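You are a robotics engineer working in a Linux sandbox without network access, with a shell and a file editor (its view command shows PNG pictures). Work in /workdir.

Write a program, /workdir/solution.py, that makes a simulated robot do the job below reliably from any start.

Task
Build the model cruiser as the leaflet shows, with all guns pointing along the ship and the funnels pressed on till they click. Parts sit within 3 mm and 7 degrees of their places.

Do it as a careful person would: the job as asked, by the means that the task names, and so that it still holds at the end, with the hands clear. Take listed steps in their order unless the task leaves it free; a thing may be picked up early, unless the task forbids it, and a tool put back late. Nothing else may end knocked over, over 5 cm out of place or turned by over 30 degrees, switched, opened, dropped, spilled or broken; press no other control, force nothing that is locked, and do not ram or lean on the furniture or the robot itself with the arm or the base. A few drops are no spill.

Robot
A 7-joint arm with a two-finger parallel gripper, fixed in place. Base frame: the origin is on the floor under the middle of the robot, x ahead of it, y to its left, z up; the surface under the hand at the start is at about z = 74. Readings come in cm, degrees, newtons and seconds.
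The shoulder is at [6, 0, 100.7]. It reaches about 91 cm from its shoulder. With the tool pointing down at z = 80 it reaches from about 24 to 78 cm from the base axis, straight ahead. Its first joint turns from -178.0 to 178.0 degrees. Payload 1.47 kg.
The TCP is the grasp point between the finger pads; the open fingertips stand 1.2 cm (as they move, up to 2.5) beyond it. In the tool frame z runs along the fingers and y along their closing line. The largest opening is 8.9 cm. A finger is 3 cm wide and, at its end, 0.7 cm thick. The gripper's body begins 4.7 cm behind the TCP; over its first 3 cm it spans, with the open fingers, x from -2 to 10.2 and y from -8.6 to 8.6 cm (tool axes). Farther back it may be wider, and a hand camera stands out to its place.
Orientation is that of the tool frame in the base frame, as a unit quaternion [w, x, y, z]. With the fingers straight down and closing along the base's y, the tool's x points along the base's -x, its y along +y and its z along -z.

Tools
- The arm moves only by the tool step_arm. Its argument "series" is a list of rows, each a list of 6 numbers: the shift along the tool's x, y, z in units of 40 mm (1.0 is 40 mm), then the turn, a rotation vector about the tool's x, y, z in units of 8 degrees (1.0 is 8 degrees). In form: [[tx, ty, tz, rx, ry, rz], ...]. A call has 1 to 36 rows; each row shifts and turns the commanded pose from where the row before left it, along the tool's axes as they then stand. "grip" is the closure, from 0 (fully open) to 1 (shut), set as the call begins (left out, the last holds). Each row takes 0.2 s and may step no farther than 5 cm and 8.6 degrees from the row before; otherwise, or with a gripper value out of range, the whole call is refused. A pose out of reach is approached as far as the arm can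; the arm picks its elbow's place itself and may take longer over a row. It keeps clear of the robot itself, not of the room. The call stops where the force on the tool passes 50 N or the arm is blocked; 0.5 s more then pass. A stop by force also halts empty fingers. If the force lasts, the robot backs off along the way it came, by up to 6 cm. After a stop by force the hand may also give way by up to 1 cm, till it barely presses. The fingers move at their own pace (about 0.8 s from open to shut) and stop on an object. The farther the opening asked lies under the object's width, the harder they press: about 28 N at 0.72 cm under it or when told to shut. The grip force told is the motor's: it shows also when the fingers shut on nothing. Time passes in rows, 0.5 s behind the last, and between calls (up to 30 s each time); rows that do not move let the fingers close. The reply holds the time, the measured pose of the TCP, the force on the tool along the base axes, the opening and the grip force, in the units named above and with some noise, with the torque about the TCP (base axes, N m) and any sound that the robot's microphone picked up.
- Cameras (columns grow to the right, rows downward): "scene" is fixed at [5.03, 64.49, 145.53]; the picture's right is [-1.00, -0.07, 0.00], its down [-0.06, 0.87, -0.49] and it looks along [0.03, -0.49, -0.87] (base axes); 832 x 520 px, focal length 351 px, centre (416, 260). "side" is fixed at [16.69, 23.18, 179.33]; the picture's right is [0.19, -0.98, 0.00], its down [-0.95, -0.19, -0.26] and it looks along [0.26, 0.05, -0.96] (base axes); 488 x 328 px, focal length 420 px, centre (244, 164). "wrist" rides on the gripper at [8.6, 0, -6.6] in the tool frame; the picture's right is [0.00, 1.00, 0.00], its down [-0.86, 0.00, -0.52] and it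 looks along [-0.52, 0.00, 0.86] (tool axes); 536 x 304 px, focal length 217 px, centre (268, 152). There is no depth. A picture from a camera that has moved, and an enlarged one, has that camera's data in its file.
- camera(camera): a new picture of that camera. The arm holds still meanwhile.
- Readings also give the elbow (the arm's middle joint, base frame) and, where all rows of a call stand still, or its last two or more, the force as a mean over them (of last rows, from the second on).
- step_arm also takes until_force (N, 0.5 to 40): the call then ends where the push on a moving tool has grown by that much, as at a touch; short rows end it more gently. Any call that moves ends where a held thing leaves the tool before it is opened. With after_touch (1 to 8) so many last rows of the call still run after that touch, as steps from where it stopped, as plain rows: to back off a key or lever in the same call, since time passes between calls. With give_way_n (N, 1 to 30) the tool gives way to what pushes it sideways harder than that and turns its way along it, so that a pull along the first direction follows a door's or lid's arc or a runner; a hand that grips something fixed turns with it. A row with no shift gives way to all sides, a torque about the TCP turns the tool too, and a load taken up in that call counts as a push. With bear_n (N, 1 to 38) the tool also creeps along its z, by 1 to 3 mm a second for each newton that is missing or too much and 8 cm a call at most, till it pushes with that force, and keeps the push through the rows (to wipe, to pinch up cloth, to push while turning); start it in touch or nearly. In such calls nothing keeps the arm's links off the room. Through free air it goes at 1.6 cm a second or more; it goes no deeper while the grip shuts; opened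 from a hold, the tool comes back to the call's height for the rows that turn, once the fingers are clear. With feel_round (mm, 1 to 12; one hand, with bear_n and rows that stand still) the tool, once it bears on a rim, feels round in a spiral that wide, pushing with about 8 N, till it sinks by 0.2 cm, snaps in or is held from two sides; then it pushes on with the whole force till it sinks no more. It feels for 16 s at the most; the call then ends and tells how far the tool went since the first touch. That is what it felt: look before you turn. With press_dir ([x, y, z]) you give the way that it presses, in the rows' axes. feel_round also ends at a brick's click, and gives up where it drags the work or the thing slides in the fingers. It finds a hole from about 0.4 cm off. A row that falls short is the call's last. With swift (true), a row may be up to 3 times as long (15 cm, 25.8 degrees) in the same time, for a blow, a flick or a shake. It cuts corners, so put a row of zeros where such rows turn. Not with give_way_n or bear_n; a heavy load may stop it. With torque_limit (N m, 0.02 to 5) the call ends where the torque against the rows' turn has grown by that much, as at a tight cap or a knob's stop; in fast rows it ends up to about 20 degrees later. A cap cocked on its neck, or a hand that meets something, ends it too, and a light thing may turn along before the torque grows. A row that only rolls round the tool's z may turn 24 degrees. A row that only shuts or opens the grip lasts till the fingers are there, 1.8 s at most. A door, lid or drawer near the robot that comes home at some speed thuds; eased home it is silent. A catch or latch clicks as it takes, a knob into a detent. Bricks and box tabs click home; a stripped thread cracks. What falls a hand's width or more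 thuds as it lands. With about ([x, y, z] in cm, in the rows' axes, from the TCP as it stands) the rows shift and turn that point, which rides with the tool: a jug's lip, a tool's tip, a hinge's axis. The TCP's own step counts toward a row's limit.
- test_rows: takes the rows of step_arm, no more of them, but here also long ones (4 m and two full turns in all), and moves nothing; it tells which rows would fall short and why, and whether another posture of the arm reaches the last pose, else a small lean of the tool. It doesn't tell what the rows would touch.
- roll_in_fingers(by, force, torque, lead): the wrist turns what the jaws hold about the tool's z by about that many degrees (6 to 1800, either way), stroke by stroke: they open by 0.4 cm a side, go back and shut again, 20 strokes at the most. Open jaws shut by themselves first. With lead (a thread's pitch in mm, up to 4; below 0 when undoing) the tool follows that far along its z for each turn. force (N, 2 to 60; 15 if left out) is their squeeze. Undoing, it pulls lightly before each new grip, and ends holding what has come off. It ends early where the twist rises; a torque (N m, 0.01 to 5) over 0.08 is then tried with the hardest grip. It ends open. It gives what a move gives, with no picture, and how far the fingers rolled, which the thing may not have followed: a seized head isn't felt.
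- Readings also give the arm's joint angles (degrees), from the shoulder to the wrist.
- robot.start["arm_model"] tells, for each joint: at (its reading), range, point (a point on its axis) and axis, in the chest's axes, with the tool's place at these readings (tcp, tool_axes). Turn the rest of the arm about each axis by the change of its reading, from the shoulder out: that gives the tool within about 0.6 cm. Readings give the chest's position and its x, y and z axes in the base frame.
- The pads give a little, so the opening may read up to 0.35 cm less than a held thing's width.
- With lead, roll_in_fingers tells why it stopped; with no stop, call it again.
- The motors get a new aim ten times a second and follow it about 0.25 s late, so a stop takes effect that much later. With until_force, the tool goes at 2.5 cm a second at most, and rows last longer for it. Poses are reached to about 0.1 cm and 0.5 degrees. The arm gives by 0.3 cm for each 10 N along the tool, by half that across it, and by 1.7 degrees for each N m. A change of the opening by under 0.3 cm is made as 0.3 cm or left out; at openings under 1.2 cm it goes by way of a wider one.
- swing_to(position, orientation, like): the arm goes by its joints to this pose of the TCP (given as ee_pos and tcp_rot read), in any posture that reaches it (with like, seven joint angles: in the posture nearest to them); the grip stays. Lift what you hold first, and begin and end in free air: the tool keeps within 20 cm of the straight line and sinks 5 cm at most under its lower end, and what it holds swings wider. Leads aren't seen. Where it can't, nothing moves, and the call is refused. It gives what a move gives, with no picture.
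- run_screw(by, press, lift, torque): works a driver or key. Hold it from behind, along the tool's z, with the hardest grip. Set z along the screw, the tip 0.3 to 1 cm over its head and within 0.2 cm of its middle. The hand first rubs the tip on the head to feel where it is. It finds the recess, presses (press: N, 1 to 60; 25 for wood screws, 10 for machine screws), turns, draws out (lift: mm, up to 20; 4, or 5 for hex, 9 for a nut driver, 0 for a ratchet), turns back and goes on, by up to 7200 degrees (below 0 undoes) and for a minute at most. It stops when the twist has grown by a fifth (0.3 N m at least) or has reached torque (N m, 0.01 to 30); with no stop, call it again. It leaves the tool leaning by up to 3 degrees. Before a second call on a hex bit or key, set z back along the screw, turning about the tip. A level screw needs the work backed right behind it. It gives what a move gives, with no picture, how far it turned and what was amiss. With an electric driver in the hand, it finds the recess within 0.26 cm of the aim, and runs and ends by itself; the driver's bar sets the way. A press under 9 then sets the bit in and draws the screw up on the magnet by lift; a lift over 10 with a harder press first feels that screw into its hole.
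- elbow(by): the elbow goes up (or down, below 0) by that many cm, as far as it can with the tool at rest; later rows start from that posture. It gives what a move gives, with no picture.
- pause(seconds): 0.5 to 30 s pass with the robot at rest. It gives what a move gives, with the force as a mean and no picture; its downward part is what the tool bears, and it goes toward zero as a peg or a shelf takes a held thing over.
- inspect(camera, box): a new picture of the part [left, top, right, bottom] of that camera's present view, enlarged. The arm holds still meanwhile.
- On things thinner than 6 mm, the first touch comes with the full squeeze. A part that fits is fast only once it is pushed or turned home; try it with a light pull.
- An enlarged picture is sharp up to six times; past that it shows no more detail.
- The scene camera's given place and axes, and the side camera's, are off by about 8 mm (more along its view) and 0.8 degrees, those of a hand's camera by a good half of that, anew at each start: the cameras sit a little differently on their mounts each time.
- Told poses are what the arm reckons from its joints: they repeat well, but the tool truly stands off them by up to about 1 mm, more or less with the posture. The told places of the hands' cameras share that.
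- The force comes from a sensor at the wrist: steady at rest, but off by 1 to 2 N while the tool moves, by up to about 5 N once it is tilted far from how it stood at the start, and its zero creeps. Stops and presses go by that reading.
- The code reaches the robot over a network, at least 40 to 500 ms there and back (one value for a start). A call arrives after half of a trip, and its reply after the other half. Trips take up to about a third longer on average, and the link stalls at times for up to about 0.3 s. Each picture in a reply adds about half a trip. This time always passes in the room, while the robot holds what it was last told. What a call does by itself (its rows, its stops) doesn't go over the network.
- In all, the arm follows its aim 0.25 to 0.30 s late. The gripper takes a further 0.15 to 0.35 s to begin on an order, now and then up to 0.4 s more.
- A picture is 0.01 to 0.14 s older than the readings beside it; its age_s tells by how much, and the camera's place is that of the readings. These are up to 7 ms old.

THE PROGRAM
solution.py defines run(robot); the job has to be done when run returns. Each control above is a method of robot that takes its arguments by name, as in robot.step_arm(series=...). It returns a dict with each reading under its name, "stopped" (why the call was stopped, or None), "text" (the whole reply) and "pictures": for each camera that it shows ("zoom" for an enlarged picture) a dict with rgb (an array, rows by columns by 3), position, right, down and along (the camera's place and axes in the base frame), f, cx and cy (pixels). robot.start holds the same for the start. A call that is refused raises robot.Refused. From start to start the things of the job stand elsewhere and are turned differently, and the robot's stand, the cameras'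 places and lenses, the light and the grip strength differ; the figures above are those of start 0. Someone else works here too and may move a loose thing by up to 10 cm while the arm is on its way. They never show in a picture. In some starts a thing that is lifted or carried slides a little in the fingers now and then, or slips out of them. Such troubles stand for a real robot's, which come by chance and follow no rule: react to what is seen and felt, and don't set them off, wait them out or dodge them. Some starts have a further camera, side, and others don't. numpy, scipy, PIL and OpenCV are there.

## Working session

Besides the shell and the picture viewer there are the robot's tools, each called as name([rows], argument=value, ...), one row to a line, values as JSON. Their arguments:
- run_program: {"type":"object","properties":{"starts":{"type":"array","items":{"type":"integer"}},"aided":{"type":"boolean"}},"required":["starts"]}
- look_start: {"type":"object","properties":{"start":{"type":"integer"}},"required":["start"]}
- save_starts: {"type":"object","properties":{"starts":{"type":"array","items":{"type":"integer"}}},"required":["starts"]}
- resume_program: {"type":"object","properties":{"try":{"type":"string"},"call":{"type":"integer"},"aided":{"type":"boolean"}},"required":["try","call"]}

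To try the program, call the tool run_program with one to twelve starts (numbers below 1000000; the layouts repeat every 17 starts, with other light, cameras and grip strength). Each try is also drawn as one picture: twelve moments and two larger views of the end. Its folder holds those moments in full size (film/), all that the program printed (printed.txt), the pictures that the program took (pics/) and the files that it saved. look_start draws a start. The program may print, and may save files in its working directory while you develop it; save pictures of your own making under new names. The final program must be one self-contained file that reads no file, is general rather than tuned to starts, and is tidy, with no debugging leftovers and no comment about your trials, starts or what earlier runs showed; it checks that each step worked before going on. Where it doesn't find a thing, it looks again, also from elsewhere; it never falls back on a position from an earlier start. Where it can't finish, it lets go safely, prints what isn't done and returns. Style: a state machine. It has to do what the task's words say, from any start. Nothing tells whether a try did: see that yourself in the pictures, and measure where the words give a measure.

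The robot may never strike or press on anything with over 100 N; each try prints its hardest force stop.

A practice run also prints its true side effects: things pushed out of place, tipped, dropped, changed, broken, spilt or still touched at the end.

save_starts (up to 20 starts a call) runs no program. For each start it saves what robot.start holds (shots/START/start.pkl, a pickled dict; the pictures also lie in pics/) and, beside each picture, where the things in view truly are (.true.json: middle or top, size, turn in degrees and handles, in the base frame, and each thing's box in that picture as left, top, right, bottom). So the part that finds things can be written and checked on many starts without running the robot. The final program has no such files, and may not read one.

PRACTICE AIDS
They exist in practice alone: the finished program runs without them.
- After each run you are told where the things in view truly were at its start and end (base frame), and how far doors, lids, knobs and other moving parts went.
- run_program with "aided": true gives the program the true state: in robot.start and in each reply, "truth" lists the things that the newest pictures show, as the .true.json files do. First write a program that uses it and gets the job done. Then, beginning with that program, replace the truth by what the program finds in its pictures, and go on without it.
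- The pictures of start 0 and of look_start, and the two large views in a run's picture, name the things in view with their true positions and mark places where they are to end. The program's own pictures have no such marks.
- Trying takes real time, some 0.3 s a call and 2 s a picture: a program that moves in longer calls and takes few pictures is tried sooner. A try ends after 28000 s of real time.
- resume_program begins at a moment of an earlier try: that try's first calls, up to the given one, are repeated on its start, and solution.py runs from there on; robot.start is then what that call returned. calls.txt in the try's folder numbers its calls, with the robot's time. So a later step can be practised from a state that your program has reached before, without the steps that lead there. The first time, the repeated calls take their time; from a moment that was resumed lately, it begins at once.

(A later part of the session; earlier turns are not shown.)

```bash
cd /workdir; cat dev/job.py | sed -n 1,380p
```

```text
# ---------------------------------------------------------------- the job

State = enum.Enum('State', 'FIND_HULL SURVEY CHOOSE SEARCH APPROACH GRASP CARRY RETHINK ALIGN FIND_AGAIN '
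                           'LOWER PRESS RELEASE CHECK INSPECT FINISH DONE')

SURVEY_POINTS = ((-20, 0), (-20, -20), (2, -20), (24, -20), (24, 0), (2, 0))  # on the table, in the hull's axes
SQUEEZE = 0.8  # how much narrower than a part the fingers are told to close
TOUCH = 5.0  # newtons
PRESSES = (24.0, 31.0, 38.0)  # newtons on a funnel, till it clicks
GIVE = 0.065  # cm that the arm gives for each newton
MOST_TRIES = 9  # of each seat

GRIP_MIDDLE = np.array([0.0, 0.0, 1.7])
FIRMLY_HELD = (0.1, 0.06, 0.08, 0.6, 1.2, 1.5)  # in the tool's axes
SLID = (0.5, 0.06, 0.4, 0.6, 8.0, 2.0)
SEATED = play(0.1, 0.1, 1.5, 4.0)

# Where a part is tried after it has landed on top of what it should go onto: along the line of sight, and across it.
RETRIES = [(0, 0), (0, 0), (0.14, 0), (-0.14, 0), (0, 0.14), (0, -0.14), (0.27, 0), (-0.27, 0)]


class Dropped(Exception):
    """The part has left the fingers."""


class Load:
    """A part in the fingers. If final, aim is its goal in the frame of its seat; else a pose on the mat."""

    def __init__(self, thing, width, in_hand, aim, final, rough):
        self.thing, self.kind, self.width, self.aim, self.final = thing, thing.kind, width, aim, final
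        self.rough = rough  # whether it has to be looked for once it is set down
        self.least_width = 0.3 if rough else width - 0.4
        self.gripped = self.in_hand = in_hand  # as it is known to have been gripped, and as it was last seen
        self.target = None  # where its foot is to end, as last seen
        self.counts = collections.Counter()


def misplacement(kind, place, wanted):
    """How far a part is from a pose, in cm and in degrees."""
    off, middle = inv(wanted) @ place, kind.shape.middle * UP
    twist = 0 if kind.folds > 2 else wrap(heading(off[:, 0]) * kind.folds) / kind.folds
    return np.linalg.norm(apply(off, middle) - middle), math.hypot(twist, angle(off[:3, 2], UP))


def fit_in_hand(bench, kind, gripped, views):
    """Fits a held part to a near and a wide view. The fit has its pose in the hand, and tells if it has slid."""
    def fit_from(in_hand, spread=SLID, shown=views, reaches=FINE, fitter=Fit):
        fit = bench.fit(Thing(kind, tool @ in_hand), shown, spread, reaches, fitter, tool @ pose(GRIP_MIDDLE))
        fit.in_hand, fit.slid = inv(tool) @ fit.place, spread is SLID
        return fit

    def slides(along_x, along_z, swings):
        return [moved(gripped, GRIP_MIDDLE, (x, 0, z, 0, swing, 0)) for x in along_x for z in along_z for swing in swings]

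    def merit(fit):
        """A long swing is unlikely, and so is a slide uphill."""
        before, after = (Thing(kind, tool @ in_hand) for in_hand in (gripped, fit.in_hand))
        swing = np.linalg.norm(six_of(inv(before.place) @ after.place)[3:])
        return (fit.match * min(fit.length / (0.6 * firm.length + 0.01), 1) - swing / 1000
                - 0.15 * (after.middle[2] > before.middle[2] + 0.5))

    tool = views[0].tool
    firm = fit_from(gripped, FIRMLY_HELD, fitter=surest_fit)
    strained = (np.abs(firm.values[:6]) > 2.5 * np.array(FIRMLY_HELD)).any()
    if firm.match > 0.8 and not strained:
        return firm
    fits = [fit_from(start) for start in slides((-0.8, 0, 0.8), (0, 0.8), [0]) + slides([0], [0], (-15, 15))]
    if max(fit.match for fit in fits + [firm]) < 0.68:
        rough = [fit_from(start, SLID, views[1:], (0.6, 0.35, 0.2))
                 for start in slides(np.arange(-2, 3) * 0.8, np.arange(-1, 3) * 0.8, range(-90, 91, 15))]
        fits += [fit_from(fit.in_hand) for fit in sorted(rough, key=lambda f: -f.score * min(f.length, firm.length))[:5]]
    slid = max(fits, key=merit)
    return slid if merit(slid) > firm.match + (-0.02 if strained else 0.08) else firm


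class Builder:
    """The state machine: each state is the method of its name, and returns the next state."""

    def __init__(self, robot):
        self.robot, self.arm, self.bench = robot, Arm(robot), Bench()
        self.wide_view = None  # of the hull and all round it
        self.spots = np.zeros((0, 3))  # places on the mat
        self.seat = self.plan = self.load = None
        self.final = False  # whether the plan ends at the seat, not on the mat
        self.lost_at = None
        self.changed = self.knocked = False  # what may have happened to the ship since it was last looked over
        self.tries = collections.Counter()
        self.clicked, self.given_up = set(), set()  # names of seats

    def run(self):
        state = State.FIND_HULL
        if RESUME: state = restore(self)  #DEV
        while state is not State.DONE:
            log('STATE', state.name, self.seat.name if self.seat else '', self.robot.calls)  #DEV
            if state is State.CHOOSE: checkpoint(self)  #DEV
            try:
                state = getattr(self, state.name.lower())()
            except Dropped:
                log('DROPPED', self.load.kind.name, state.name, self.held().middle, sound(self.arm.text))  #DEV
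                self.knocked |= self.over_ship(self.held().middle, 5)
                state, self.load = self.lose(self.held().middle), None
            except self.robot.Refused:
                log('REFUSED')  #DEV
                self.tries['refused'] += 1
                state = State.FINISH if self.tries['refused'] < 3 else State.DONE
        undone = [seat.name for seat in SEATS if not self.is_done(seat)]
        print('Not done: ' + '; '.join(undone) if undone else 'The cruiser is built.')

    # What the states share

    def built(self):
        """The hull and the parts that are in their seats, by name."""
        return {t.seat.name if t.seat else 'hull': t for t in self.bench.things if t.seat or t.kind is HULL}

    def is_done(self, seat):
        return seat.name in self.built() and (seat.kind is not FUNNEL or seat.name in self.clicked)

    def loose(self, *kinds):
        return [t for t in self.bench.things if t.kind in kinds and not t.seat]

    def over_ship(self, point, margin=0.0):
        return bool((np.abs(apply(inv(self.bench.hull.place), point)[:2]) < HULL.shape.high[:2] + margin).all())

    def missing(self):
        kinds = [seat.kind for seat in SEATS] + [HOLDER]
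        for thing in self.bench.things:
            if thing.kind in kinds:
                kinds.remove(thing.kind)
        return kinds

    def lose(self, point):
        """Begins a search for something that was last known near a point."""
        self.lost_at, self.tries['search'] = point, 0
        return State.SEARCH

    def look_for(self, thing):
        """Begins a search for a thing that is not where it was thought to be."""
        self.rise()
        self.bench = self.bench.without(thing)
        return self.lose(thing.middle)

    def miss(self):
        """After a plan that did not get hold of its part: another grasp is favoured, and the surroundings looked at."""
        self.plan.thing.shunned.append(inv(self.plan.in_hand)[:3, :3])
        self.rise()
        return self.lose(self.plan.thing.middle)

    def seat_place(self, seat):
        under = [self.seat_place(other) for other in SEATS if other.name == seat.base]
        return (under[0] if under else self.bench.hull.place) @ seat.offset

    def held(self):
        return Thing(self.load.kind, self.arm.pose @ self.load.in_hand)

    def goal(self):
        return self.seat_place(self.seat) @ self.load.aim if self.load.final else self.load.aim

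    def height(self):
        return self.held().place[2, 3] - self.load.target[2]

    def check_load(self):
        if self.load and self.arm.opening < self.load.least_width:
            raise Dropped

    def travel(self, goal):
        """Takes the hand and its load to a tool pose; False if it does not get there."""
        if self.arm.out_of_posture(45 if self.load else 30):
            self.rise()
        return self.take_route(goal)

    def take_route(self, goal):
        arm, load = self.arm, self.load and (self.load.kind.shape, self.load.in_hand)
        route = None if goal is None else self.bench.route(arm.polar(), polar(goal), arm.opening, load)
        if route is None:
            log('NO ROUTE', goal is None)  #DEV
            return False
        way = [arm.pose] + route
        arm.follow(route)
        self.check_load()
        if arm.is_at(goal):
            return True
        log('NOT THERE', six_of(inv(arm.pose) @ goal), Posture(goal).joints, arm.force)  #DEV
        if arm.stopped or np.linalg.norm(arm.force) > TOUCH:
            here = int(np.argmin([np.abs(tool - arm.pose).sum() for tool in way]))
            arm.straight(*way[max(here - 2, 0):max(here, 1)][::-1])
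            self.knocked = True
            self.check_load()
        return False

    def rise(self):
        """Takes the hand up into free air, and sets the arm's posture right there."""
        high = self.arm.polar()
        high[1:5] = np.clip(high[1], 42, 62), max(high[2], TABLE + (38 if self.load else 32)), 0, 0
        high[5] = np.clip(high[5], -120, 120)
        self.take_route(from_polar(high))
        if self.arm.pose[2, 3] > TABLE + 27:
            self.arm.straighten()

    def overlook(self, point, distance=41, twist=0, lean=20, width=51):
        """A view of a point from above, square to the hull but for twist; None if the hand cannot get there."""
        twist += wrap(heading(self.bench.hull.place[:, 1]) - heading(point - SHOULDER))
        if self.travel(self.bench.viewpoint(point, distance, twist, lean, self.arm.opening)):
            return self.arm.look(point, width) if width else self.arm.look()
        return None

    def overlook_all(self, twist=0):
        frame = on_table(self.bench.hull)
        views = [self.overlook(apply(frame, (x, y, 0)), twist=twist) for x, y in SURVEY_POINTS]
        return [view for view in views if view]

    def move_ship(self, place):
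        change = place @ inv(self.bench.hull.place)
        for thing in self.built().values():
            thing.place = change @ thing.place

    def locate_base(self, seat, views, scene):
        """The pose of what a seat is on, as these near views show it; None if the ship is not as expected."""
        built, point = self.built(), self.seat_place(seat)[:3, 3]
        ship = scene.fit_together(built.values(), views, pose(point), play(0.15, 0.08, 0.15, 0.3), FINE)
        log('SHIP', ship.match, ship.values)  #DEV
        if ship.match < 0.55:
            return None
        base = Thing(built[seat.base].kind, ship.change @ built[seat.base].place)
        scene = scene.without(built[seat.base])
        if base.kind is MAST:
            fit = scene.fit(base, views, play(0.04, 0.02, 1.5, 0.1), FINE, frame=pose(base.place[:3, 3]))
        else:
            fit = scene.fit(base, views, play(0.04, 0.03, 0.15, 0.1 if base.kind is HULL else 0.7), FINE[2:], frame=pose(point))
        log('BASE', fit.match, fit.values)  #DEV
        if np.linalg.norm(ship.values[:2]) > 0.15 or abs(ship.values[5]) > 0.3:
            self.move_ship(moved(built['hull'].place, point, ship.values[:6] * (1, 1, 0, 0, 0, 1)))
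        return fit.place

    def look_at_load(self):
        """Near and wide views of the load and what lies under it, and the load's fit to them."""
        arm, load, held = self.arm, self.load, self.held()
        foot = held.place[:3, 3]
        under = foot - min(np.linalg.norm(self.goal()[:3, 3] + load.kind.lead * UP - foot), 2.5) * UP
        views = [arm.look(foot if load.kind is MAST else (held.middle + foot + under) / 3, 13), arm.look(held.middle, 34)]
        self.check_load()
        dump('align', self, views)  #DEV
        fit = fit_in_hand(self.bench, load.kind, load.gripped, views)
        log('HELD', load.kind.name, fit.match, fit.values)  #DEV
        if fit.slid: log('SLID', load.kind.name, six_of(shifted(fit.in_hand, -GRIP_MIDDLE) @ inv(shifted(load.gripped, -GRIP_MIDDLE))))  #DEV
        if fit.match > 0.45:
            load.in_hand = fit.in_hand
            load.gripped = fit.in_hand if fit.slid else load.gripped
        return views, fit

    def judge(self, thing, views):
        """Fits a part that was put in its seat. The fit has its place on the ship, and tells if it sits right."""
        seat, kind = thing.seat, thing.kind
        base = self.locate_base(seat, views, self.bench)
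        wanted, scene = self.seat_place(seat) if base is None else base @ seat.offset, self.bench.without(thing)
        expected = Thing(kind, wanted)
        fit = scene.fit(expected, views, SEATED, FINE)
        if fit.match < 0.7:
            fit = max(fit, scene.fit(expected, views, ANYHOW, (0.9,) + FINE), key=lambda f: f.match)
        distance, turned = misplacement(kind, fit.place, wanted)
        leaning = kind in (MAST, TUB) and angle((wanted if kind is TUB else fit.place)[:3, 2], UP) > 1.5
        fit.right, fit.on_ship = fit.match > 0.55 and distance < 0.24 and turned < 4.5 and not leaning, base is not None
        log('CHECK', seat.name, fit.right, fit.match, fit.values, np.array([distance, turned])); keep('check', views[0], [Thing(kind, fit.place)], scene.things)  #DEV
        fit.place = self.seat_place(seat) @ inv(wanted) @ fit.place
        return fit

    def examine(self, thing, twists):
        """The best of up to two judgements of a part from near by, with the hand turned by these twists; or None."""
        arm, fits = self.arm, []
        for twist in twists:
            if len(fits) == 2 or any(fit.right and fit.on_ship for fit in fits):
                break
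            if twist is None or self.travel(self.bench.viewpoint(
                    thing.middle, 20, wrap(arm.polar()[5] + twist), 0, arm.opening, thing)):
                views = [arm.look(thing.middle, 3.5 * (thing.shape.radius + 1.2)), arm.look(thing.middle, 34)]
                dump('check', self, views)  #DEV
                fits.append(self.judge(thing, views))
        return max(fits, key=lambda fit: fit.match + 0.1 * fit.right + 0.1 * fit.on_ship, default=None)

    def unseat(self, thing, fit):
        """Counts a part as loose again, with all that stands on it; as missing if the fit has not found it."""
        log('WRONG', thing.seat.name)  #DEV
        riders = [t for t in self.built().values() if t.seat and t.seat.base == thing.seat.name]
        if any(t.seat and t.seat.name in self.clicked for t in [thing] + riders):
            print('The %s is out of place and cannot be taken off.' % thing.seat.name)
            self.given_up.add(thing.seat.name)
            return
        for rider in riders:
            self.unseat(rider, None)
        thing.seat = None
        if fit and fit.match > 0.6:
            thing.place = fit.place
        elif fit:
            self.look_for(thing)

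    def forget_moved(self, views):
        """Takes the loose things off the bench that these views would have to show, but do not."""
        for thing in self.loose(*KINDS):
            showing = [view for view in views if view.shows(apply(thing.place, thing.shape.corners)).all()
                       and self.bench.in_view(thing, view.tool, view.opening) > 0.7]
            if showing and not is_there(self.bench.fit(thing, showing, ANYHOW, (0.4, 0.25, 0.15))):
                log('GONE', thing.kind.name, thing.middle)  #DEV
                self.bench = self.bench.without(thing)

    def plan_for(self, seat):
        """The next plan toward filling a seat, and whether it ends there."""
        bench, goals, plan = self.bench, seat_goals(seat.kind, self.seat_place(seat)), None
        if seat.name in self.built():
            return plan_move(bench, self.built()[seat.name], goals), True
        parts = self.loose(seat.kind)
        for part in [p for p in parts if self.over_ship(p.middle) and p.middle[2] > TABLE + DECK] or parts:
            plan = plan_move(bench, part, goals, plan.cost if plan else np.inf) or plan
        for part in parts if not plan or plan.cost > 11 else ():
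            most = plan.cost - 3 if plan else 20
            detour = plan_detour(bench, part, self.spots, lambda there: plan_move(bench.without(part), there, goals, most))
            if detour:
                return detour, False
        return (plan, True) if plan else (self.clear_way(parts, goals[0][1]), False)

    def clear_way(self, parts, goal):
        """A plan that takes a loose part that is near these parts or the goal, or else one of them, to a free place."""
        near = [(gap_between(t.shape, t.place, other.shape, other.place, 6.0), other)
                for t in parts + [Thing(self.seat.kind, goal)] for other in self.loose(*KINDS) if other is not t]
        near = sorted((pair for pair in near if pair[0] < 6.0), key=lambda pair: pair[0] - pair[1].middle[2])
        plans = (plan_aside(self.bench, part, self.spots) for part in [other for _, other in near] + parts)
        return next(filter(None, plans), None)

    def fetch_early(self):
        """A plan that takes a part to a free place before the growing ship gets in the way of the hand, or None."""
        fixed = self.bench.without(*self.loose(*KINDS))
        for part in self.loose(*KINDS):
            if part.kind.grips and not part.may_wait and self.tries['fetch'] < 20:
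                earlier = SEATS[:max(k for k, seat in enumerate(SEATS) if seat.kind is part.kind)]
                grown = fixed.plus(*(Thing(s.kind, self.seat_place(s)) for s in earlier if s.name not in self.built()))
                now, later = (plan_move(bench, part, [(0.0, part.place)]) for bench in (fixed, grown))
                if not now or not later or later.cost > now.cost + 1.5:
                    plan = plan_aside(self.bench, part, self.spots)
                    log('FETCH', part.kind.name, now and now.cost, later and later.cost, bool(plan))  #DEV
                    if plan:
                        self.tries['fetch'] += 1
                        return plan
                part.may_wait = True
        return None

    # The states

    def find_hull(self):
        guesses = [find_hull(View(picture, opening=self.arm.opening if name == 'wrist' else None))
                   for name, picture in self.robot.start['pictures'].items()]
        points = [place[:3, 3] - DECK * UP for score, place in sorted(guesses, key=lambda g: -g[0]) if score > 0.3]
        points += [from_polar((bearing, 60, TABLE, 0, 0, 0))[:3, 3] for bearing in (0, 40, 80, -40, -80)]
        for point in points:
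            for _ in range(2):
                if not self.travel(self.bench.viewpoint(point, 46, 0, 20)):
                    break
                self.arm.straighten()
                self.wide_view = self.arm.look()
                score, place = find_hull(self.wide_view)
                if score < 0.48:
                    break
                if np.linalg.norm((place[:3, 3] - point)[:2]) < 8:
                    place = self.bench.fit(Thing(HULL, place), [self.wide_view], LEVEL, (1.2, 0.6, 0.4)).place
                    self.bench.things = [Thing(HULL, place)]
                    return State.SURVEY
                point = place[:3, 3] - DECK * UP
        return State.FINISH

    def survey(self):
        bench, hull = self.bench, self.bench.hull
        obstacles, self.spots = find_surroundings(self.wide_view, hull)
        bench.things += obstacles
        views = self.overlook_all()
        self.arm.straighten()
        near = [self.overlook(apply(hull.place, (x, 0, 0)), 24, twist, 0, 28)
                for x, twist in ((-13, -110), (13, -110), (13, 110), (-13, 110))]
        of_hull = [view for view in [self.wide_view] + views + near
                   if view and view.shows(apply(hull.place, hull.shape.points)).mean() > 0.25]
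        calibration = calibrate(hull, of_hull)
        if calibration is None:
            self.tries['survey'] += 1
            return State.FIND_HULL if self.tries['survey'] < 3 else State.FINISH
```

```bash
cd /workdir; cat dev/job.py | sed -n 380,700p
```

```text
            return State.FIND_HULL if self.tries['survey'] < 3 else State.FINISH
        hull.place, self.arm.mount = calibration
        for view in views + of_hull:
            view.remount(self.arm.mount)
        whites = [view.paints(hull).get('white', (None, 0)) for view in of_hull]
        bench.white = np.median([colour for colour, count in whites if count > 300], axis=0)
        find_things(bench, views, self.missing())
        return State.SEARCH if self.missing() else State.CHOOSE

    def choose(self):
        self.seat = seat = next((s for s in SEATS if not self.is_done(s) and s.name not in self.given_up
                                 and s.base in self.built()), None)
        if self.knocked or seat is None:
            return State.INSPECT if self.knocked or self.changed else State.FINISH
        self.plan, self.final = self.fetch_early(), False
        if not self.plan and self.tries[seat.name] < MOST_TRIES:
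            self.tries[seat.name] += 1
            self.plan, self.final = self.plan_for(seat)
        if not self.plan:
            log('GIVEN UP', seat.name)  #DEV
            self.given_up.add(seat.name)
            return State.CHOOSE
        log('PLAN', show(self.plan), self.final)  #DEV
        return State.APPROACH

    def search(self):
        """Looks for what is missing or has moved: first round the place where it was lost, then everywhere."""
        turn_of_search = self.tries['search']
        self.tries['search'] += 1
        if self.lost_at is not None and turn_of_search < 3:
            twist, distance, lean = ((0, 34, 20), (110, 30, 0), (-110, 30, 0))[turn_of_search]
            views = [view for view in [self.overlook(np.r_[self.lost_at[:2], TABLE], distance, twist, lean, 44)] if view]
        else:
            views = self.overlook_all(twist=(0, 60, -60)[turn_of_search % 3])
        dump('search', self, views)  #DEV
        self.forget_moved(views)
        for tumbled in (False, True):
            find_things(self.bench, views, self.missing(), tumbled)
        log('SEARCHED', [k.name for k in self.missing()])  #DEV
        return State.SEARCH if self.missing() and turn_of_search < 5 else State.CHOOSE

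    def approach(self):
        arm, plan, thing = self.arm, self.plan, self.plan.thing
        stand = backed(plan.pick)
        if self.bench.in_view(thing, stand, plan.opening) < (0.3 if thing.kind in (DECKHOUSE, MAST) else 0.6):
            stand = self.bench.viewpoint(thing.middle, 22, polar(stand)[5], 0, plan.opening, thing)
        if plan.opening < arm.opening:
            arm.set_fingers(plan.opening)
        if not self.travel(stand):
            return self.miss()
        arm.set_fingers(plan.opening)
        view = arm.look(thing.middle, 3.5 * (thing.shape.radius + 0.9))
        on_mat = abs(lowest(thing.shape, thing.place) - TABLE) < 0.15 and abs(thing.place[2, :3]).max() > 0.999
        spread = ON_TABLE if on_mat else IN_HOLDER if thing.kind is MAST and thing.place[2, 2] > 0.9 else ANYHOW
        fit, scene = self.bench.fit(thing, [view], spread, FINE), self.bench.without(thing)
        if is_there(fit) and fit.score < 0.7 and thing.kind.folds == 1:  # it may point another way than it seemed to
            turned = [Thing(thing.kind, fit.place @ flat(0, 0, 0, yaw)) for yaw in range(12, 360, 12)]
            fit = max([fit] + [scene.fit(t, [view], spread, FINE, Fit) for t in turned], key=lambda f: f.score)
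        log('SEEN', fit.score, fit.match, fit.values); keep('pick', view, [Thing(thing.kind, fit.place)], self.bench.without(thing).things)  #DEV
        if not is_there(fit):
            if thing.seat:
                self.knocked = True
                return State.CHOOSE
            arm.straight(backed(arm.pose, 3))
            return self.look_for(thing)
        change, shift = fit.place @ inv(thing.place), Thing(thing.kind, fit.place).middle - thing.middle
        thing.place = fit.place
        if np.linalg.norm(shift) > 0.6 or np.linalg.norm(six_of(change)[3:]) > 8:
            return State.CHOOSE
        self.plan = plan._replace(pick=change @ plan.pick)
        return State.GRASP

    def grasp(self):
        arm, plan = self.arm, self.plan
        if not arm.is_at(backed(plan.pick)) and not self.travel(backed(plan.pick)):
            return self.miss()
        arm.straight(backed(plan.pick, 2.6), step=1.0)
        arm.straight(plan.pick, step=0.25, until_force=TOUCH)
        off = (inv(arm.pose) @ plan.pick)[:3, 3]
        if np.linalg.norm(off) < 0.25:
            arm.set_fingers(0 if plan.rough else plan.width - SQUEEZE)
            off = (inv(arm.pose) @ plan.pick)[:3, 3]
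            log('GRIP', arm.opening, plan.width, arm.squeeze, off)  #DEV
            if arm.opening > 0.5 if plan.rough else abs(arm.opening - plan.width) < 0.45:
                aim = inv(self.seat_place(self.seat)) @ plan.goal if self.final else plan.goal
                self.load = Load(plan.thing, arm.opening, shifted(plan.in_hand, off * (1, 0, 1)), aim, self.final, plan.rough)
                self.bench, self.changed, arm.clicked = self.bench.without(plan.thing), True, False
                if plan.thing.seat:
                    return State.PRESS
                arm.shift(lift_of(plan.thing.kind) * UP, step=0.8)
                self.check_load()
                return State.CARRY
            arm.set_fingers(plan.opening)
        log('MISSED', off)  #DEV
        arm.straight(backed(arm.pose))
        return self.miss()

    def carry(self):
        """Brings the part over its goal, so high that it touches nothing however it may have slid on the way."""
        load, bench, shape = self.load, self.bench, self.load.kind.shape
        load.counts['looks'] = 0
        hover = stand_off = shifted(self.goal() @ inv(load.in_hand), (load.kind.lead + HOVER) * UP)
        for up in np.arange(0.8, 10, 0.8):
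            higher = from_polar(drawn_in(polar(shifted(hover, up * UP)))[0])
            if bench.gap(shape, stand_off @ load.in_hand, SWING) == SWING or \
                    bench.clearance(higher, load.width, (shape, load.in_hand), 0.2) < 0.2:
                break
            stand_off = higher
        if self.travel(stand_off):
            return State.ALIGN
        self.look_at_load()
        self.rise()
        return State.RETHINK

    def rethink(self):
        """Finds another way to the seat for the part as it now lies in the hand, or else a place on the mat."""
        load, bench = self.load, self.bench
        load.counts['rethinks'] += 1
        if load.final and load.counts['rethinks'] < 5:
            goals = [(10 * up, shifted(place, up * UP)) for up in (0, 0.1, 0.2)
                     for _, place in seat_goals(load.kind, self.seat_place(self.seat))]
            goal = plan_release(bench, load.kind, load.in_hand, load.width, goals)
            if goal is not None:
                load.aim = inv(self.seat_place(self.seat)) @ goal
                return State.CARRY
        load.final = False
        load.counts['spots'] += 1
        spots = free_spots(bench, self.held(), self.spots)[load.counts['spots'] // 2:]
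        for rough, spot in itertools.product((load.rough, True), spots):
            goals = [(4 * k + 8 * up, flat(*(spot + up * UP), yaw) @ rest)
                     for k, rest in enumerate([as_it_lies(self.held())] if rough else rests(load.kind))
                     for up in (0, 0.3, 0.8, 1.5) for yaw in range(0, 360, 30)]
            goals = [(cost, place) for cost, level in goals for _, place in seat_goals(load.kind, level)]
            aim = plan_release(bench, load.kind, load.in_hand, load.width, goals)
            if aim is not None:
                load.aim, load.rough = aim, rough
                return State.CARRY
        return State.FINISH

    def align(self):
        """Looks at the part in the fingers and at its seat, and brings the one just over the other."""
        arm, load, before = self.arm, self.load, self.held()
        kind, lead = load.kind, load.kind.lead if load.final else 0.0
        if load.rough:
            load.target = load.aim[:3, 3]
            return State.LOWER
        load.counts['looks'] += 1
        views, fit = self.look_at_load()
        held, goal = self.held(), self.goal()
        if fit.match <= 0.45 and load.final:
            load.final = False
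            return State.RETHINK
        if fit.slid:
            tool = goal @ inv(load.in_hand)
            if angle(held.place[:3, 2], before.place[:3, 2]) > 8 or \
                    tightness(self.bench, Thing(kind, goal), tool, load.width, load.width + LET_GO, lead + HOVER) == np.inf:
                return State.RETHINK
        load.target = goal[:3, 3]
        if load.final:
            base = self.locate_base(self.seat, views, self.bench.plus(held))
            if base is None:
                return State.FIND_AGAIN
            goal = base @ self.seat.offset @ load.aim
            load.target = base[:3, 3] + self.seat.offset[:3, 3] if kind is TUB else goal[:3, 3]
            keep('align', views[0], [held, Thing(self.built()[self.seat.base].kind, base)], self.bench.without(self.built()[self.seat.base]).things)  #DEV

        entry = shifted(goal, lead * (goal[:3, 2] if kind is TUB else UP) + 0.5 * UP)
        error = np.linalg.norm((held.place[:3, 3] - entry[:3, 3])[:2])
        log('ERROR', error, six_of(inv(entry) @ held.place))  #DEV
        again = load.final and load.counts['looks'] < 6 and (load.counts['looks'] < 2 or error > 0.3)
        if again or not load.final or misplacement(HULL, held.place, entry)[1] > 0.7:
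            tool = entry @ inv(load.in_hand)
            above = shifted(tool, np.clip(arm.pose[2, 3] - tool[2, 3], 0, HOVER - 0.5) * UP)
            arm.straight(above, tool, step=0.5, until_force=1.5 * TOUCH)
            self.check_load()
        if again:
            return State.ALIGN
        sight = unit((held.place - views[0].camera)[:3, 3] * (1, 1, 0))
        self.centre(entry[:3, 3] + RETRIES[load.counts['landings'] % len(RETRIES)] @ np.array([sight, np.cross(UP, sight)]))
        return State.LOWER

    def centre(self, point):
        """Shifts the hand on the level till the foot of its load is over a point."""
        for _ in range(3):
            error = (point - self.held().place[:3, 3]) * (1, 1, 0)
            if np.abs(error).max() > 0.06:
                self.arm.shift(error)
        self.check_load()
        log('LEFT', (point - self.held().place[:3, 3])[:2])  #DEV

    def find_again(self):
        """Looks for the ship where it is not as expected."""
        self.tries['find again'] += 1
        twist = 40 * (self.tries['find again'] % 3 - 1)
        view = self.overlook(self.bench.hull.place[:3, 3] - DECK * UP, 46, twist, 20, None)
        score, place = find_hull(view) if view else (0, None)
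        if score > 0.3:
            self.move_ship(place)
            fit = self.bench.fit_together(self.built().values(), [view], pose(place[:3, 3]), LEVEL, (1.2, 0.6, 0.4, 0.2))
            self.move_ship(fit.change @ place)
        log('FOUND AGAIN', score, six_of(self.bench.hull.place))  #DEV
        self.knocked = True
        if not self.load:
            return State.CHOOSE
        self.load.counts['rethinks'] += 2
        return State.RETHINK

    def lower(self):
        """Sets the part down, and tells from the height of the touch whether it has gone onto its seat."""
        arm, load = self.arm, self.load
        kind, lead = load.kind, load.kind.lead
        if kind is TUB and load.final and arm.shift(-2 * UP, step=0.1, until_force=TOUCH):
            self.centre(load.target)
        arm.shift(-(self.height() + 0.3) * UP, step=0.1, until_force=TOUCH)
        self.check_load()
        height = self.height()
        log('DOWN', height, arm.force, bool(arm.stopped), sound(arm.text))  #DEV
        if not load.final:
            return State.RELEASE
        if height < (0.3 if kind is FUNNEL else min(0.4 * lead, 0.35)):
            return State.PRESS if kind is FUNNEL else State.RELEASE
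        load.counts['landings'] += 1
        if lead < 1 and height < lead + 0.5:
            # The touch shows how far off the part was misjudged along the line of sight.
            ray = self.held().middle - (arm.pose @ CAMERA)[:3, 3]
            excess = height - np.clip(height, lead - 0.15, lead)
            load.gripped = load.in_hand = shifted(load.in_hand, -excess / ray[2] * ray @ arm.pose[:3, :3])
        arm.shift(max(lead + 0.5 - self.height() + GIVE * arm.force[2], 0.3) * UP, step=0.5)
        self.check_load()
        if load.counts['landings'] < len(RETRIES):
            load.counts['looks'] = 1
            return State.ALIGN
        load.final = False
        return State.RETHINK

    def press(self):
        """Pushes a funnel home, harder each time, till it is heard to click."""
        arm = self.arm
        for push in PRESSES:
            if not arm.clicked:
                arm.shift(-1.3 * GIVE * push * UP, step=0.1, until_force=push - max(arm.force[2], 0))
                self.check_load()
                log('PRESS', self.held().place[2, 3] - self.seat_place(self.seat)[2, 3], arm.force, bool(arm.stopped), sound(arm.text))  #DEV
        if arm.clicked:
            self.clicked.add(self.seat.name)
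        else:
            self.tries[self.seat.name] += 2
        return State.RELEASE

    def release(self):
        arm, load, thing = self.arm, self.load, self.load.thing
        if arm.force[2] > 3:
            arm.shift(GIVE * (arm.force[2] - 1.5) * UP, step=0.3)
        thing.place, self.load = self.held().place, None
        self.bench.things.append(thing)
        if thing.kind in (MAST, TUB):  # a mast has to come to rest upright before the fingers leave it
            arm.set_fingers(load.width + 0.3)
            arm.wait(1.0)
        arm.set_fingers(load.width + LET_GO)
        arm.straight(backed(arm.pose, 1.5), backed(arm.pose), step=1.0)
        if load.final:
            thing.seat, thing.place = self.seat, self.seat_place(self.seat)
            return State.CHECK
        thing.place = shifted(load.aim, (TABLE - lowest(thing.shape, load.aim)) * UP)
        return self.look_for(thing) if load.rough else State.CHOOSE

    def check(self):
        """Makes sure that the part sits right, in doubt also from another side."""
        thing = self.built()[self.seat.name]
        fit = self.examine(thing, (None, 90, -90))
        if not fit.on_ship:
            return State.FIND_AGAIN
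        if not fit.right:
            self.unseat(thing, fit)
        return self.lose(self.lost_at) if not fit.right and self.missing() else State.CHOOSE

    def inspect(self):
        """Looks the whole ship over, and closely at each part that seems not to sit right."""
        self.changed = self.knocked = False
        self.tries['inspections'] += 1
        if self.tries['inspections'] > 12:
            return State.CHOOSE
        right, missing = set(), len(self.missing())
        for x, twist in ((-14, -110), (0, -110), (14, -110), (14, 110), (0, 110), (-14, 110)):
            point = apply(self.bench.hull.place, (x, 0, 3))
            due = [t for t in self.built().values() if t.seat and t not in right and
                   abs(apply(inv(self.bench.hull.place), t.middle)[0] - x) <= 7]
            view = self.overlook(point, 25, twist, 0, 34) if due else None
            if view: dump('inspect', self, [view])  #DEV
            right.update(t for t in due if view and self.bench.in_view(t, view.tool, view.opening) > 0.4
                         and self.judge(t, [view]).right)
        for seat in SEATS:
            thing = self.built().get(seat.name)
            fit = self.examine(thing, (0, 90, -90)) if thing and thing not in right and seat.name not in self.given_up else None
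            if fit and not fit.right:
                self.unseat(thing, fit)
        return self.lose(self.lost_at) if len(self.missing()) > missing else State.CHOOSE

    def finish(self):
        if self.load:
            self.arm.shift((TABLE - lowest(self.load.kind.shape, self.held().place)) * UP, step=0.4, until_force=TOUCH)
            self.load.final, self.load.aim = False, self.held().place
            self.release()
        self.rise()
        return State.DONE


def run(robot):
    robot = Counting(robot)  #DEV
    Builder(robot).run()
```

```bash
cd /workdir; cat dev/plan.py dev/arm.py
```

```text
# ---------------------------------------------------------------- choosing a grasp

# How a thing gets to a goal: the grip's width, the opening to come with, and the thing's pose in the hand.
Plan = collections.namedtuple('Plan', 'cost thing width opening pick in_hand goal rough')

BACK = 5.0  # the hand comes and goes this far along its fingers
HOVER = 1.6  # above what a part goes onto
LET_GO = 0.8  # how much wider than the part the fingers open
SPARES = (1.7, 0.9)  # how much wider they come to it
STEEPEST = 63.0
PAD_SPOTS = np.stack(np.meshgrid(np.arange(-2.4, 2.5, 0.2), np.arange(-0.5, 3.0, 0.05)), -1).reshape(-1, 2)


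def lift_of(kind):
    return max(3.5, kind.lead + 0.8)


def backed(tool, by=BACK):
    return tool @ pose((0, 0, -by))


def comings_and_goings(tools, rise):
    """Tool poses as they are, then raised, then backed off."""
    return np.array([tools, pose(rise * UP) @ tools, backed(tools)])


def eased(bench, tools, pivots, rise, most):
    """For each tool pose, its cost and a small sideways roll about its pivot that helps the arm to reach it."""
    def costs_of(poses):
        arm = Posture(comings_and_goings(poses, rise))
        lean = arm.lean[:len(poses)]
        costs = arm.strain.reshape(3, -1).max(0) + (lean / 32) ** 2 + lean / 60
        return np.where(lean < STEEPEST, costs, np.inf), arm.stretch.reshape(3, -1).max(0)

    rolls = np.tile(np.eye(4), (len(tools), 1, 1))
    costs, stretch = costs_of(tools)
    far = np.flatnonzero((stretch > FULL_STRETCH - 0.5) & (stretch < FULL_STRETCH + 0.5 * most))
    for share in (-1, -0.5, 0.5, 1) if len(far) else ():
        roll = np.tile(np.eye(4), (len(far), 1, 1))
        roll[:, :3, :3] = Rotation.from_rotvec(unit(np.cross(UP, tools[far, :3, 1])) * share * most * DEG).as_matrix()
        roll[:, :3, 3] = pivots[far] - np.einsum('nij,nj->ni', roll[:, :3, :3], pivots[far])
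        trial = costs_of(roll @ tools[far])[0] + 1 + 3 * abs(share)
        better = trial < costs[far]
        costs[far[better]], rolls[far[better]] = trial[better], roll[better]
    able = np.isfinite(costs)
    if able.any():
        costs[able] += np.where(bench.arm_clear((rolls @ tools)[able]), 0, np.inf)
    return costs, rolls


def pad_placings(grip, grasp, ends):
    """(cost, grasp) for a few ways to lay the pads on a part; ends are its poses, each with the level under it."""
    tip, length, rotation = fingertip(grip.width), grip.span[1] - grip.span[0], grasp[:3, :3]
    middles, upright = np.c_[PAD_SPOTS[:, 0], 0 * PAD_SPOTS[:, 0], tip - PAD_SPOTS[:, 1]], grip.frame[:3, 2] @ rotation
    line = middles[:, None] + np.linspace(-0.48, 0.48, 25)[:, None] * length * upright
    across, along = grip.skew * np.abs(upright[::-2])
    touching = ((np.abs(line[..., 0]) < PAD_HALF - 0.12 - across)
                & (line[..., 2] < tip - 0.06 - along) & (line[..., 2] > tip - 3.4))
    contact = touching.mean(1) * length
    off_middle = np.abs((line[..., 0] * touching).sum(1)) / touching.sum(1).clip(1)
    costs = np.where(contact < 0.35, np.inf, 5 * (1 - contact / min(0.85 * length, 2.0)).clip(0) ** 2)
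    costs += 0.4 * off_middle ** 2 + 0.15 * PAD_SPOTS[:, 1]
    corners = np.array([(x, y * (grip.width / 2 + 1.3), tip) for x in (-PAD_HALF, PAD_HALF) for y in (-1, 1)])
    for place, level in ends:
        upward = place[2, :3] @ rotation
        floor = (place @ grasp)[2, 3] - level + (corners @ upward).min() - middles @ upward
        costs += np.where(floor < 0.1, np.inf, 25 * (0.34 - floor).clip(0) ** 2)
    bands = np.digitize(PAD_SPOTS[:, 0], (-1.1, -0.7, -0.3, 0.3, 0.7, 1.1))
    best = sorted((np.argmin(np.where(bands == band, costs, np.inf)) for band in range(7)), key=costs.__getitem__)
    return [(costs[k], grasp @ pose(-middles[k])) for k in best if np.isfinite(costs[k])]


def tightness(bench, part, tool, width, opening, rise):
    """The cost of the room round a hand that comes to a part or leaves it, and that holds it up by rise."""
    whole, load = bench.plus(part), (part.shape, inv(tool) @ part.place)
    if (not np.isfinite(Posture(comings_and_goings(tool, rise)).strain).all()
            or any(whole.clearance(backed(tool, by), opening, None, 0.08) < 0.08 for by in (0, 1.5, 3, BACK))
            or any(bench.clearance(shifted(tool, up * UP), width, None, 0.08) < 0.08 for up in (0, rise / 2))
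            or bench.clearance(shifted(tool, rise * UP), width, load, 0.2) < 0.2):
        return np.inf
    return 3 * (1 - bench.clearance(shifted(tool, 0.5 * UP), opening, None, 0.75) / 0.75) ** 2


def lowest(shape, place):
    return apply(place, shape.corners)[:, 2].min()


def as_it_lies(thing):
    """A thing's pose, shifted to stand over the origin."""
    return shifted(thing.place, -np.r_[thing.middle[:2], lowest(thing.shape, thing.place)])


def rough_grips(thing):
    """Grips from all sides on a thing as it lies; it may turn as the fingers close."""
    grips = []
    for way in range(0, 180, 8):
        x, y, z = apply(flat(0, 0, 0, -way) @ as_it_lies(thing), thing.shape.cloud).T
        ends = x < x.min() + 0.1, x > x.max() - 0.1
        sides, width = [y[end].mean() for end in ends], np.ptp(x)
        middle = turn(UP, way)[:2, :2] @ (x.min() + width / 2, np.mean(sides))
        if width < WIDEST - 0.9:
            grips.append(Grip(way, middle, width, (0, min(z[end].max() for end in ends)), 6 * np.ptp(sides) / width,
                              min(np.ptp(sides) / 2, 0.7), inv(as_it_lies(thing))))
    return grips


def plan_move(bench, thing, goals, most=np.inf, rough=False):
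    """The cheapest plan, if one costs less than most, that takes a thing to one of the goals (cost, pose)."""
    kind, bench, grasps = thing.kind, bench.without(thing), []
    for grip, flip in itertools.product(rough_grips(thing) if rough else kind.grips, (-90, 90)):
        level = grip.frame @ flat(*grip.middle, np.mean(grip.span), grip.heading + flip) @ np.diag([-1.0, 1, -1, 1])
        if abs((thing.place @ level)[2, 1]) < 0.45:
            pitched = [level @ nudge((0, 0, 0, 0, pitch, 0)) for pitch in np.arange(-180, 180, 2.5 if rough else 7.5)]
            grasps += [(grip, grasp) for grasp in pitched if (thing.place @ grasp)[2, 2] < -math.cos(STEEPEST * DEG)]
    if not grasps or not goals:
        return None
    tools = np.array([backed(grasp, 2.0) for _, grasp in grasps])
    anchors = apply(thing.place, [grasp[:3, 3] for _, grasp in grasps])
    pick_costs, pick_rolls = eased(bench, thing.place @ tools, anchors, lift_of(kind), 10.0)
    pick_costs += [grip.cost + 1.5 * sum(np.abs(grasp[:3, :3] - other).max() < 0.3 for other in thing.shunned)
                   for grip, grasp in grasps]
    pairs = np.array(list(itertools.product(np.flatnonzero(np.isfinite(pick_costs)), range(len(goals))))).reshape(-1, 2)
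    if not len(pairs):
        return None
    places = np.array([place for _, place in goals])[pairs[:, 1]]
    costs, rolls = eased(bench, places @ tools[pairs[:, 0]], places[:, :3, 3], kind.lead + HOVER, 5.0)
    costs += [pick_costs[g] + goals[k][0] for g, k in pairs]

    known, best = {}, None

    def room(place, tool, width, opening, rise):
        key = (np.round(tool, 2) + 0.0).tobytes(), opening
        if key not in known:
            known[key] = tightness(bench, Thing(kind, place), tool, width, opening, rise)
        return known[key]

    @functools.lru_cache(None)
    def gets_at(g):
        (grip, grasp), start = grasps[g], pick_rolls[g] @ thing.place
        return any(room(thing.place, start @ laid, grip.width, min(grip.width + SPARES[-1], WIDEST), lift_of(kind)) < np.inf
                   for _, laid in pad_placings(grip, grasp, [(start, lowest(kind.shape, thing.place))]))

    for n in np.argsort(costs):
        if costs[n] >= most or len(known) > 6000:
            break
        (grip, grasp), start, goal = grasps[pairs[n, 0]], pick_rolls[pairs[n, 0]] @ thing.place, rolls[n] @ places[n]
        ends = (start, lowest(kind.shape, thing.place)), (goal, lowest(kind.shape, places[n]))
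        for cost, laid in pad_placings(grip, grasp, ends) if gets_at(pairs[n, 0]) else ():
            cost += costs[n]
            if cost < most:
                cost += room(goal, goal @ laid, grip.width, grip.width + LET_GO, kind.lead + HOVER)
            for spare in SPARES if cost < most else ():
                opening = min(grip.width + spare, WIDEST)
                total = cost + 0.4 * (SPARES[0] - spare) + room(thing.place, start @ laid, grip.width, opening, lift_of(kind))
                if total < most and gap_between(hand(grip.width + 0.35), laid, kind.shape, np.eye(4), 0.05) >= 0.05:
                    most, best = total - 0.05, Plan(total, thing, grip.width, opening, start @ laid, inv(laid), goal, rough)
    return best


def plan_release(bench, kind, in_hand, width, goals):
    """The best of the goals (cost, pose) for a part that is in the hand already, or None."""
    places = np.array([place for _, place in goals]).reshape(-1, 4, 4)
    costs, rolls = eased(bench, places @ inv(in_hand), places[:, :3, 3], kind.lead + HOVER, 5.0)
    costs += [cost for cost, _ in goals]
    best, most = None, np.inf
    for n in np.argsort(costs)[:200]:
        if costs[n] < most:
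            there = Thing(kind, rolls[n] @ places[n])
            cost = costs[n] + tightness(bench, there, there.place @ inv(in_hand), width, width + LET_GO, kind.lead + HOVER)
            if cost < most:
                best, most = there.place, cost - 0.05
    return best


def seat_goals(kind, place):
    return [(0.0, place @ flat(0, 0, 0, 360 * k / kind.folds)) for k in range(kind.folds)]


def free_spots(bench, thing, spots):
    """A few places on the mat with room for the thing and the hand, the handiest first."""
    others = [t for t in bench.things if t is not thing and t.kind.name != 'obstacle']
    gaps = np.array([np.min([solid.gap(apply(inv(t.place), spots + 0.5 * UP)) for solid in t.shape.solids], 0)
                     - (6 if t.kind in (HULL, HOLDER, MAST) else 0) for t in others]).min(0) - thing.shape.radius
    reach = np.linalg.norm((spots - SHOULDER)[:, :2], axis=1)
    costs = np.abs(reach - 50) / 8 + np.linalg.norm(spots - thing.middle, axis=1) / 50 + (4 - gaps).clip(0)
    chosen = []
    for spot in spots[np.argsort(costs)]:
        if len(chosen) < 5 and all(np.linalg.norm(spot - other) > 5 for other in chosen):
            chosen.append(spot)
    return chosen


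def plan_detour(bench, thing, spots, onward):
    """A plan that sets a thing down on the mat so that onward(thing there), if given, finds a plan for it."""
    best, kind = None, thing.kind
    for spot, rest in itertools.product(free_spots(bench, thing, spots), rests(kind)):
        if rest[2, 2] > 0.99 or kind is FUNNEL and rest[2, 2] > -0.5 or kind is MAST:
            goals = []
            for yaw in range(0, 360, 360 if kind.folds > 2 and rest[2, 2] > 0.99 else 30):
                there = Thing(kind, flat(*spot, yaw) @ rest)
                if bench.without(thing).gap(kind.shape, there.place, 0.8) >= 0.8:
                    plan = onward(there) if onward else None
                    if plan or not onward:
                        goals += [(plan.cost if plan else 0, place) for _, place in seat_goals(kind, there.place)]
            best = plan_move(bench, thing, goals, best.cost if best else np.inf) or best
        if best and best.cost < 16:
            break
    return best


def plan_aside(bench, thing, spots):
    """A plan that takes a thing to a free place on the mat, with a rough grip if no proper one reaches it."""
    goals = [(0.3 * k, flat(*spot, yaw) @ as_it_lies(thing))
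             for k, spot in enumerate(free_spots(bench, thing, spots)[:2]) for yaw in range(0, 360, 45)]
    return plan_detour(bench, thing, spots, None) or plan_move(bench, thing, goals, rough=True)


# ---------------------------------------------------------------- moving

class Arm:
    """The robot's controls in terms of tool poses, with its latest readings."""

    def __init__(self, robot):
        self.robot, self.mount, self.clicked = robot, np.eye(4), False
        self.take(robot.start)

    def take(self, reply):
        w, x, y, z = reply['tcp_rot']
        self.pose = pose(reply['ee_pos'], Rotation.from_quat([x, y, z, w]).as_matrix())
        self.opening, self.squeeze = reply['gripper_width'], reply['gripper_force']
        self.force, self.joints = np.array(reply['wrist_force']), np.array(reply['joint angles'])
        self.stopped, self.at_rest = reply.get('stopped'), False
        self.clicked |= any(noise in str(reply.get('heard', '')) for noise in ('snap', 'click'))
        self.text = reply.get('text', '')  #DEV
        log('   .', self.pose[:3, 3], 'w', self.opening, self.squeeze, 'F', self.force, 'j', self.joints.round(), self.stopped or '', sound(self.text))  #DEV
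        return not self.stopped

    def is_at(self, goal):
        off = six_of(inv(self.pose) @ goal)
        return np.linalg.norm(off[:3]) < 0.6 and np.linalg.norm(off[3:]) < 3

    def follow(self, poses, **options):
        """Goes through the poses, one a row; False if the arm was stopped on the way."""
        for first in range(0, len(poses), 36):
            if first and not self.is_at(poses[first - 1]):
                return False
            part = [self.pose] + list(poses[first:first + 36])
            rows = np.array([six_of(inv(a) @ b) for a, b in zip(part, part[1:])]) / (4, 4, 4, 8, 8, 8)
            for half, most in ((rows[:, :3], 1.24), (rows[:, 3:], 1.07)):
                half /= np.maximum(np.linalg.norm(half, axis=1, keepdims=True) / most, 1)
            if not self.take(self.robot.step_arm(series=rows.tolist(), **options)):
                return False
        return True

    def straight(self, *goals, step=2.0, **options):
        poses, at = [], self.pose
        for goal in goals:
            move = six_of(inv(at) @ goal)
            n = 1 + int(max(np.linalg.norm(move[:3]) / step, np.linalg.norm(move[3:]) / 5))
            poses += [at @ nudge(move * (k + 1) / n) for k in range(n)]
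            at = goal
        return self.follow(poses, **options)

    def shift(self, by, step=2.0, **options):
        """A plain shift in whole millimetres of the base's axes, which is as fine as the arm steps."""
        return self.straight(shifted(self.pose, np.round(by, 1)), step=step, **options)

    @staticmethod
    def closure(opening):
        return float(np.clip(1 - opening / WIDEST, 0, 1))

    def set_fingers(self, opening):
        self.take(self.robot.step_arm(series=[[0.0] * 6] * 2, grip=self.closure(opening)))

    def polar(self):
        values = polar(self.pose)
        values[5] = wrap(values[5] + self.joints[6]) - self.joints[6]
        return values

    def out_of_posture(self, by):
        """Whether the elbow has drifted aside by so many degrees, or is about to bend the wrong way."""
        return abs(self.joints[2]) > by or self.joints[3] < 28

    def straighten(self):
        """Brings the elbow back up where it is out of posture; the hand has to be in free air."""
        posture = Posture(self.pose)
        if self.out_of_posture(15) and np.isfinite(posture.strain[0]):
            x, y, z, w = Rotation.from_matrix(self.pose[:3, :3]).as_quat()
            try:
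                self.take(self.robot.swing_to(position=self.pose[:3, 3].tolist(), orientation=[w, x, y, z],
                                              like=posture.joints[0].tolist()))
            except self.robot.Refused:
                pass

    def wait(self, seconds):
        self.take(self.robot.pause(seconds=seconds))
        self.at_rest = True

    def look(self, point=None, width=None):
        """A wrist picture: the whole view, or about width cm of it round a point."""
        if not self.at_rest:
            self.wait(0.5)
        if point is None:
            picture = self.robot.camera(camera='wrist')['pictures']['wrist']
        else:
            whole = self.robot.start['pictures']['wrist']
            size = np.array(whole['rgb'].shape[1::-1], float)
            x, y, z = apply(inv(self.pose @ CAMERA @ self.mount), point)
            half = size / 2 * np.clip(width * whole['f'] / max(z, 1) / size[0], 1 / 6, 1)
            middle = np.clip((whole['cx'], whole['cy']) + whole['f'] * np.array([x, y]) / max(z, 1), half, size - half)
            box = [*(middle - half).tolist(), *(middle + half).tolist()]
            picture = self.robot.inspect(camera='wrist', box=box)['pictures']['zoom']
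        return View(picture, self.pose, self.opening, self.mount)


def joined(a, b):
    """Tool poses a row apart between two polar poses, drawn in where they would lie out of reach."""
    d = b - a
    length = np.linalg.norm([d[0] * DEG * max(a[1], b[1]), d[1], d[2]])
    turning = abs(d[0] + d[5]) + math.hypot(d[3], d[4]) + abs(d[0]) * DEG * math.hypot(*b[3:5])
    if length < 0.02 and turning < 0.1:
        return []
    n = 1 + int(max(length / 3.2, turning / 7.5))
    shares = np.unique(np.r_[0.4, 1:n, n - 0.4, n]) / n
    return [from_polar(values) for values in drawn_in(a + d * shares[:, None])]


def drawn_in(values):
    values = np.array(values, float).reshape(-1, 6)
    for _ in range(3):
        values[:, 1] -= 1.1 * (Posture([from_polar(v) for v in values]).stretch - FULL_STRETCH).clip(0)
    return values
```

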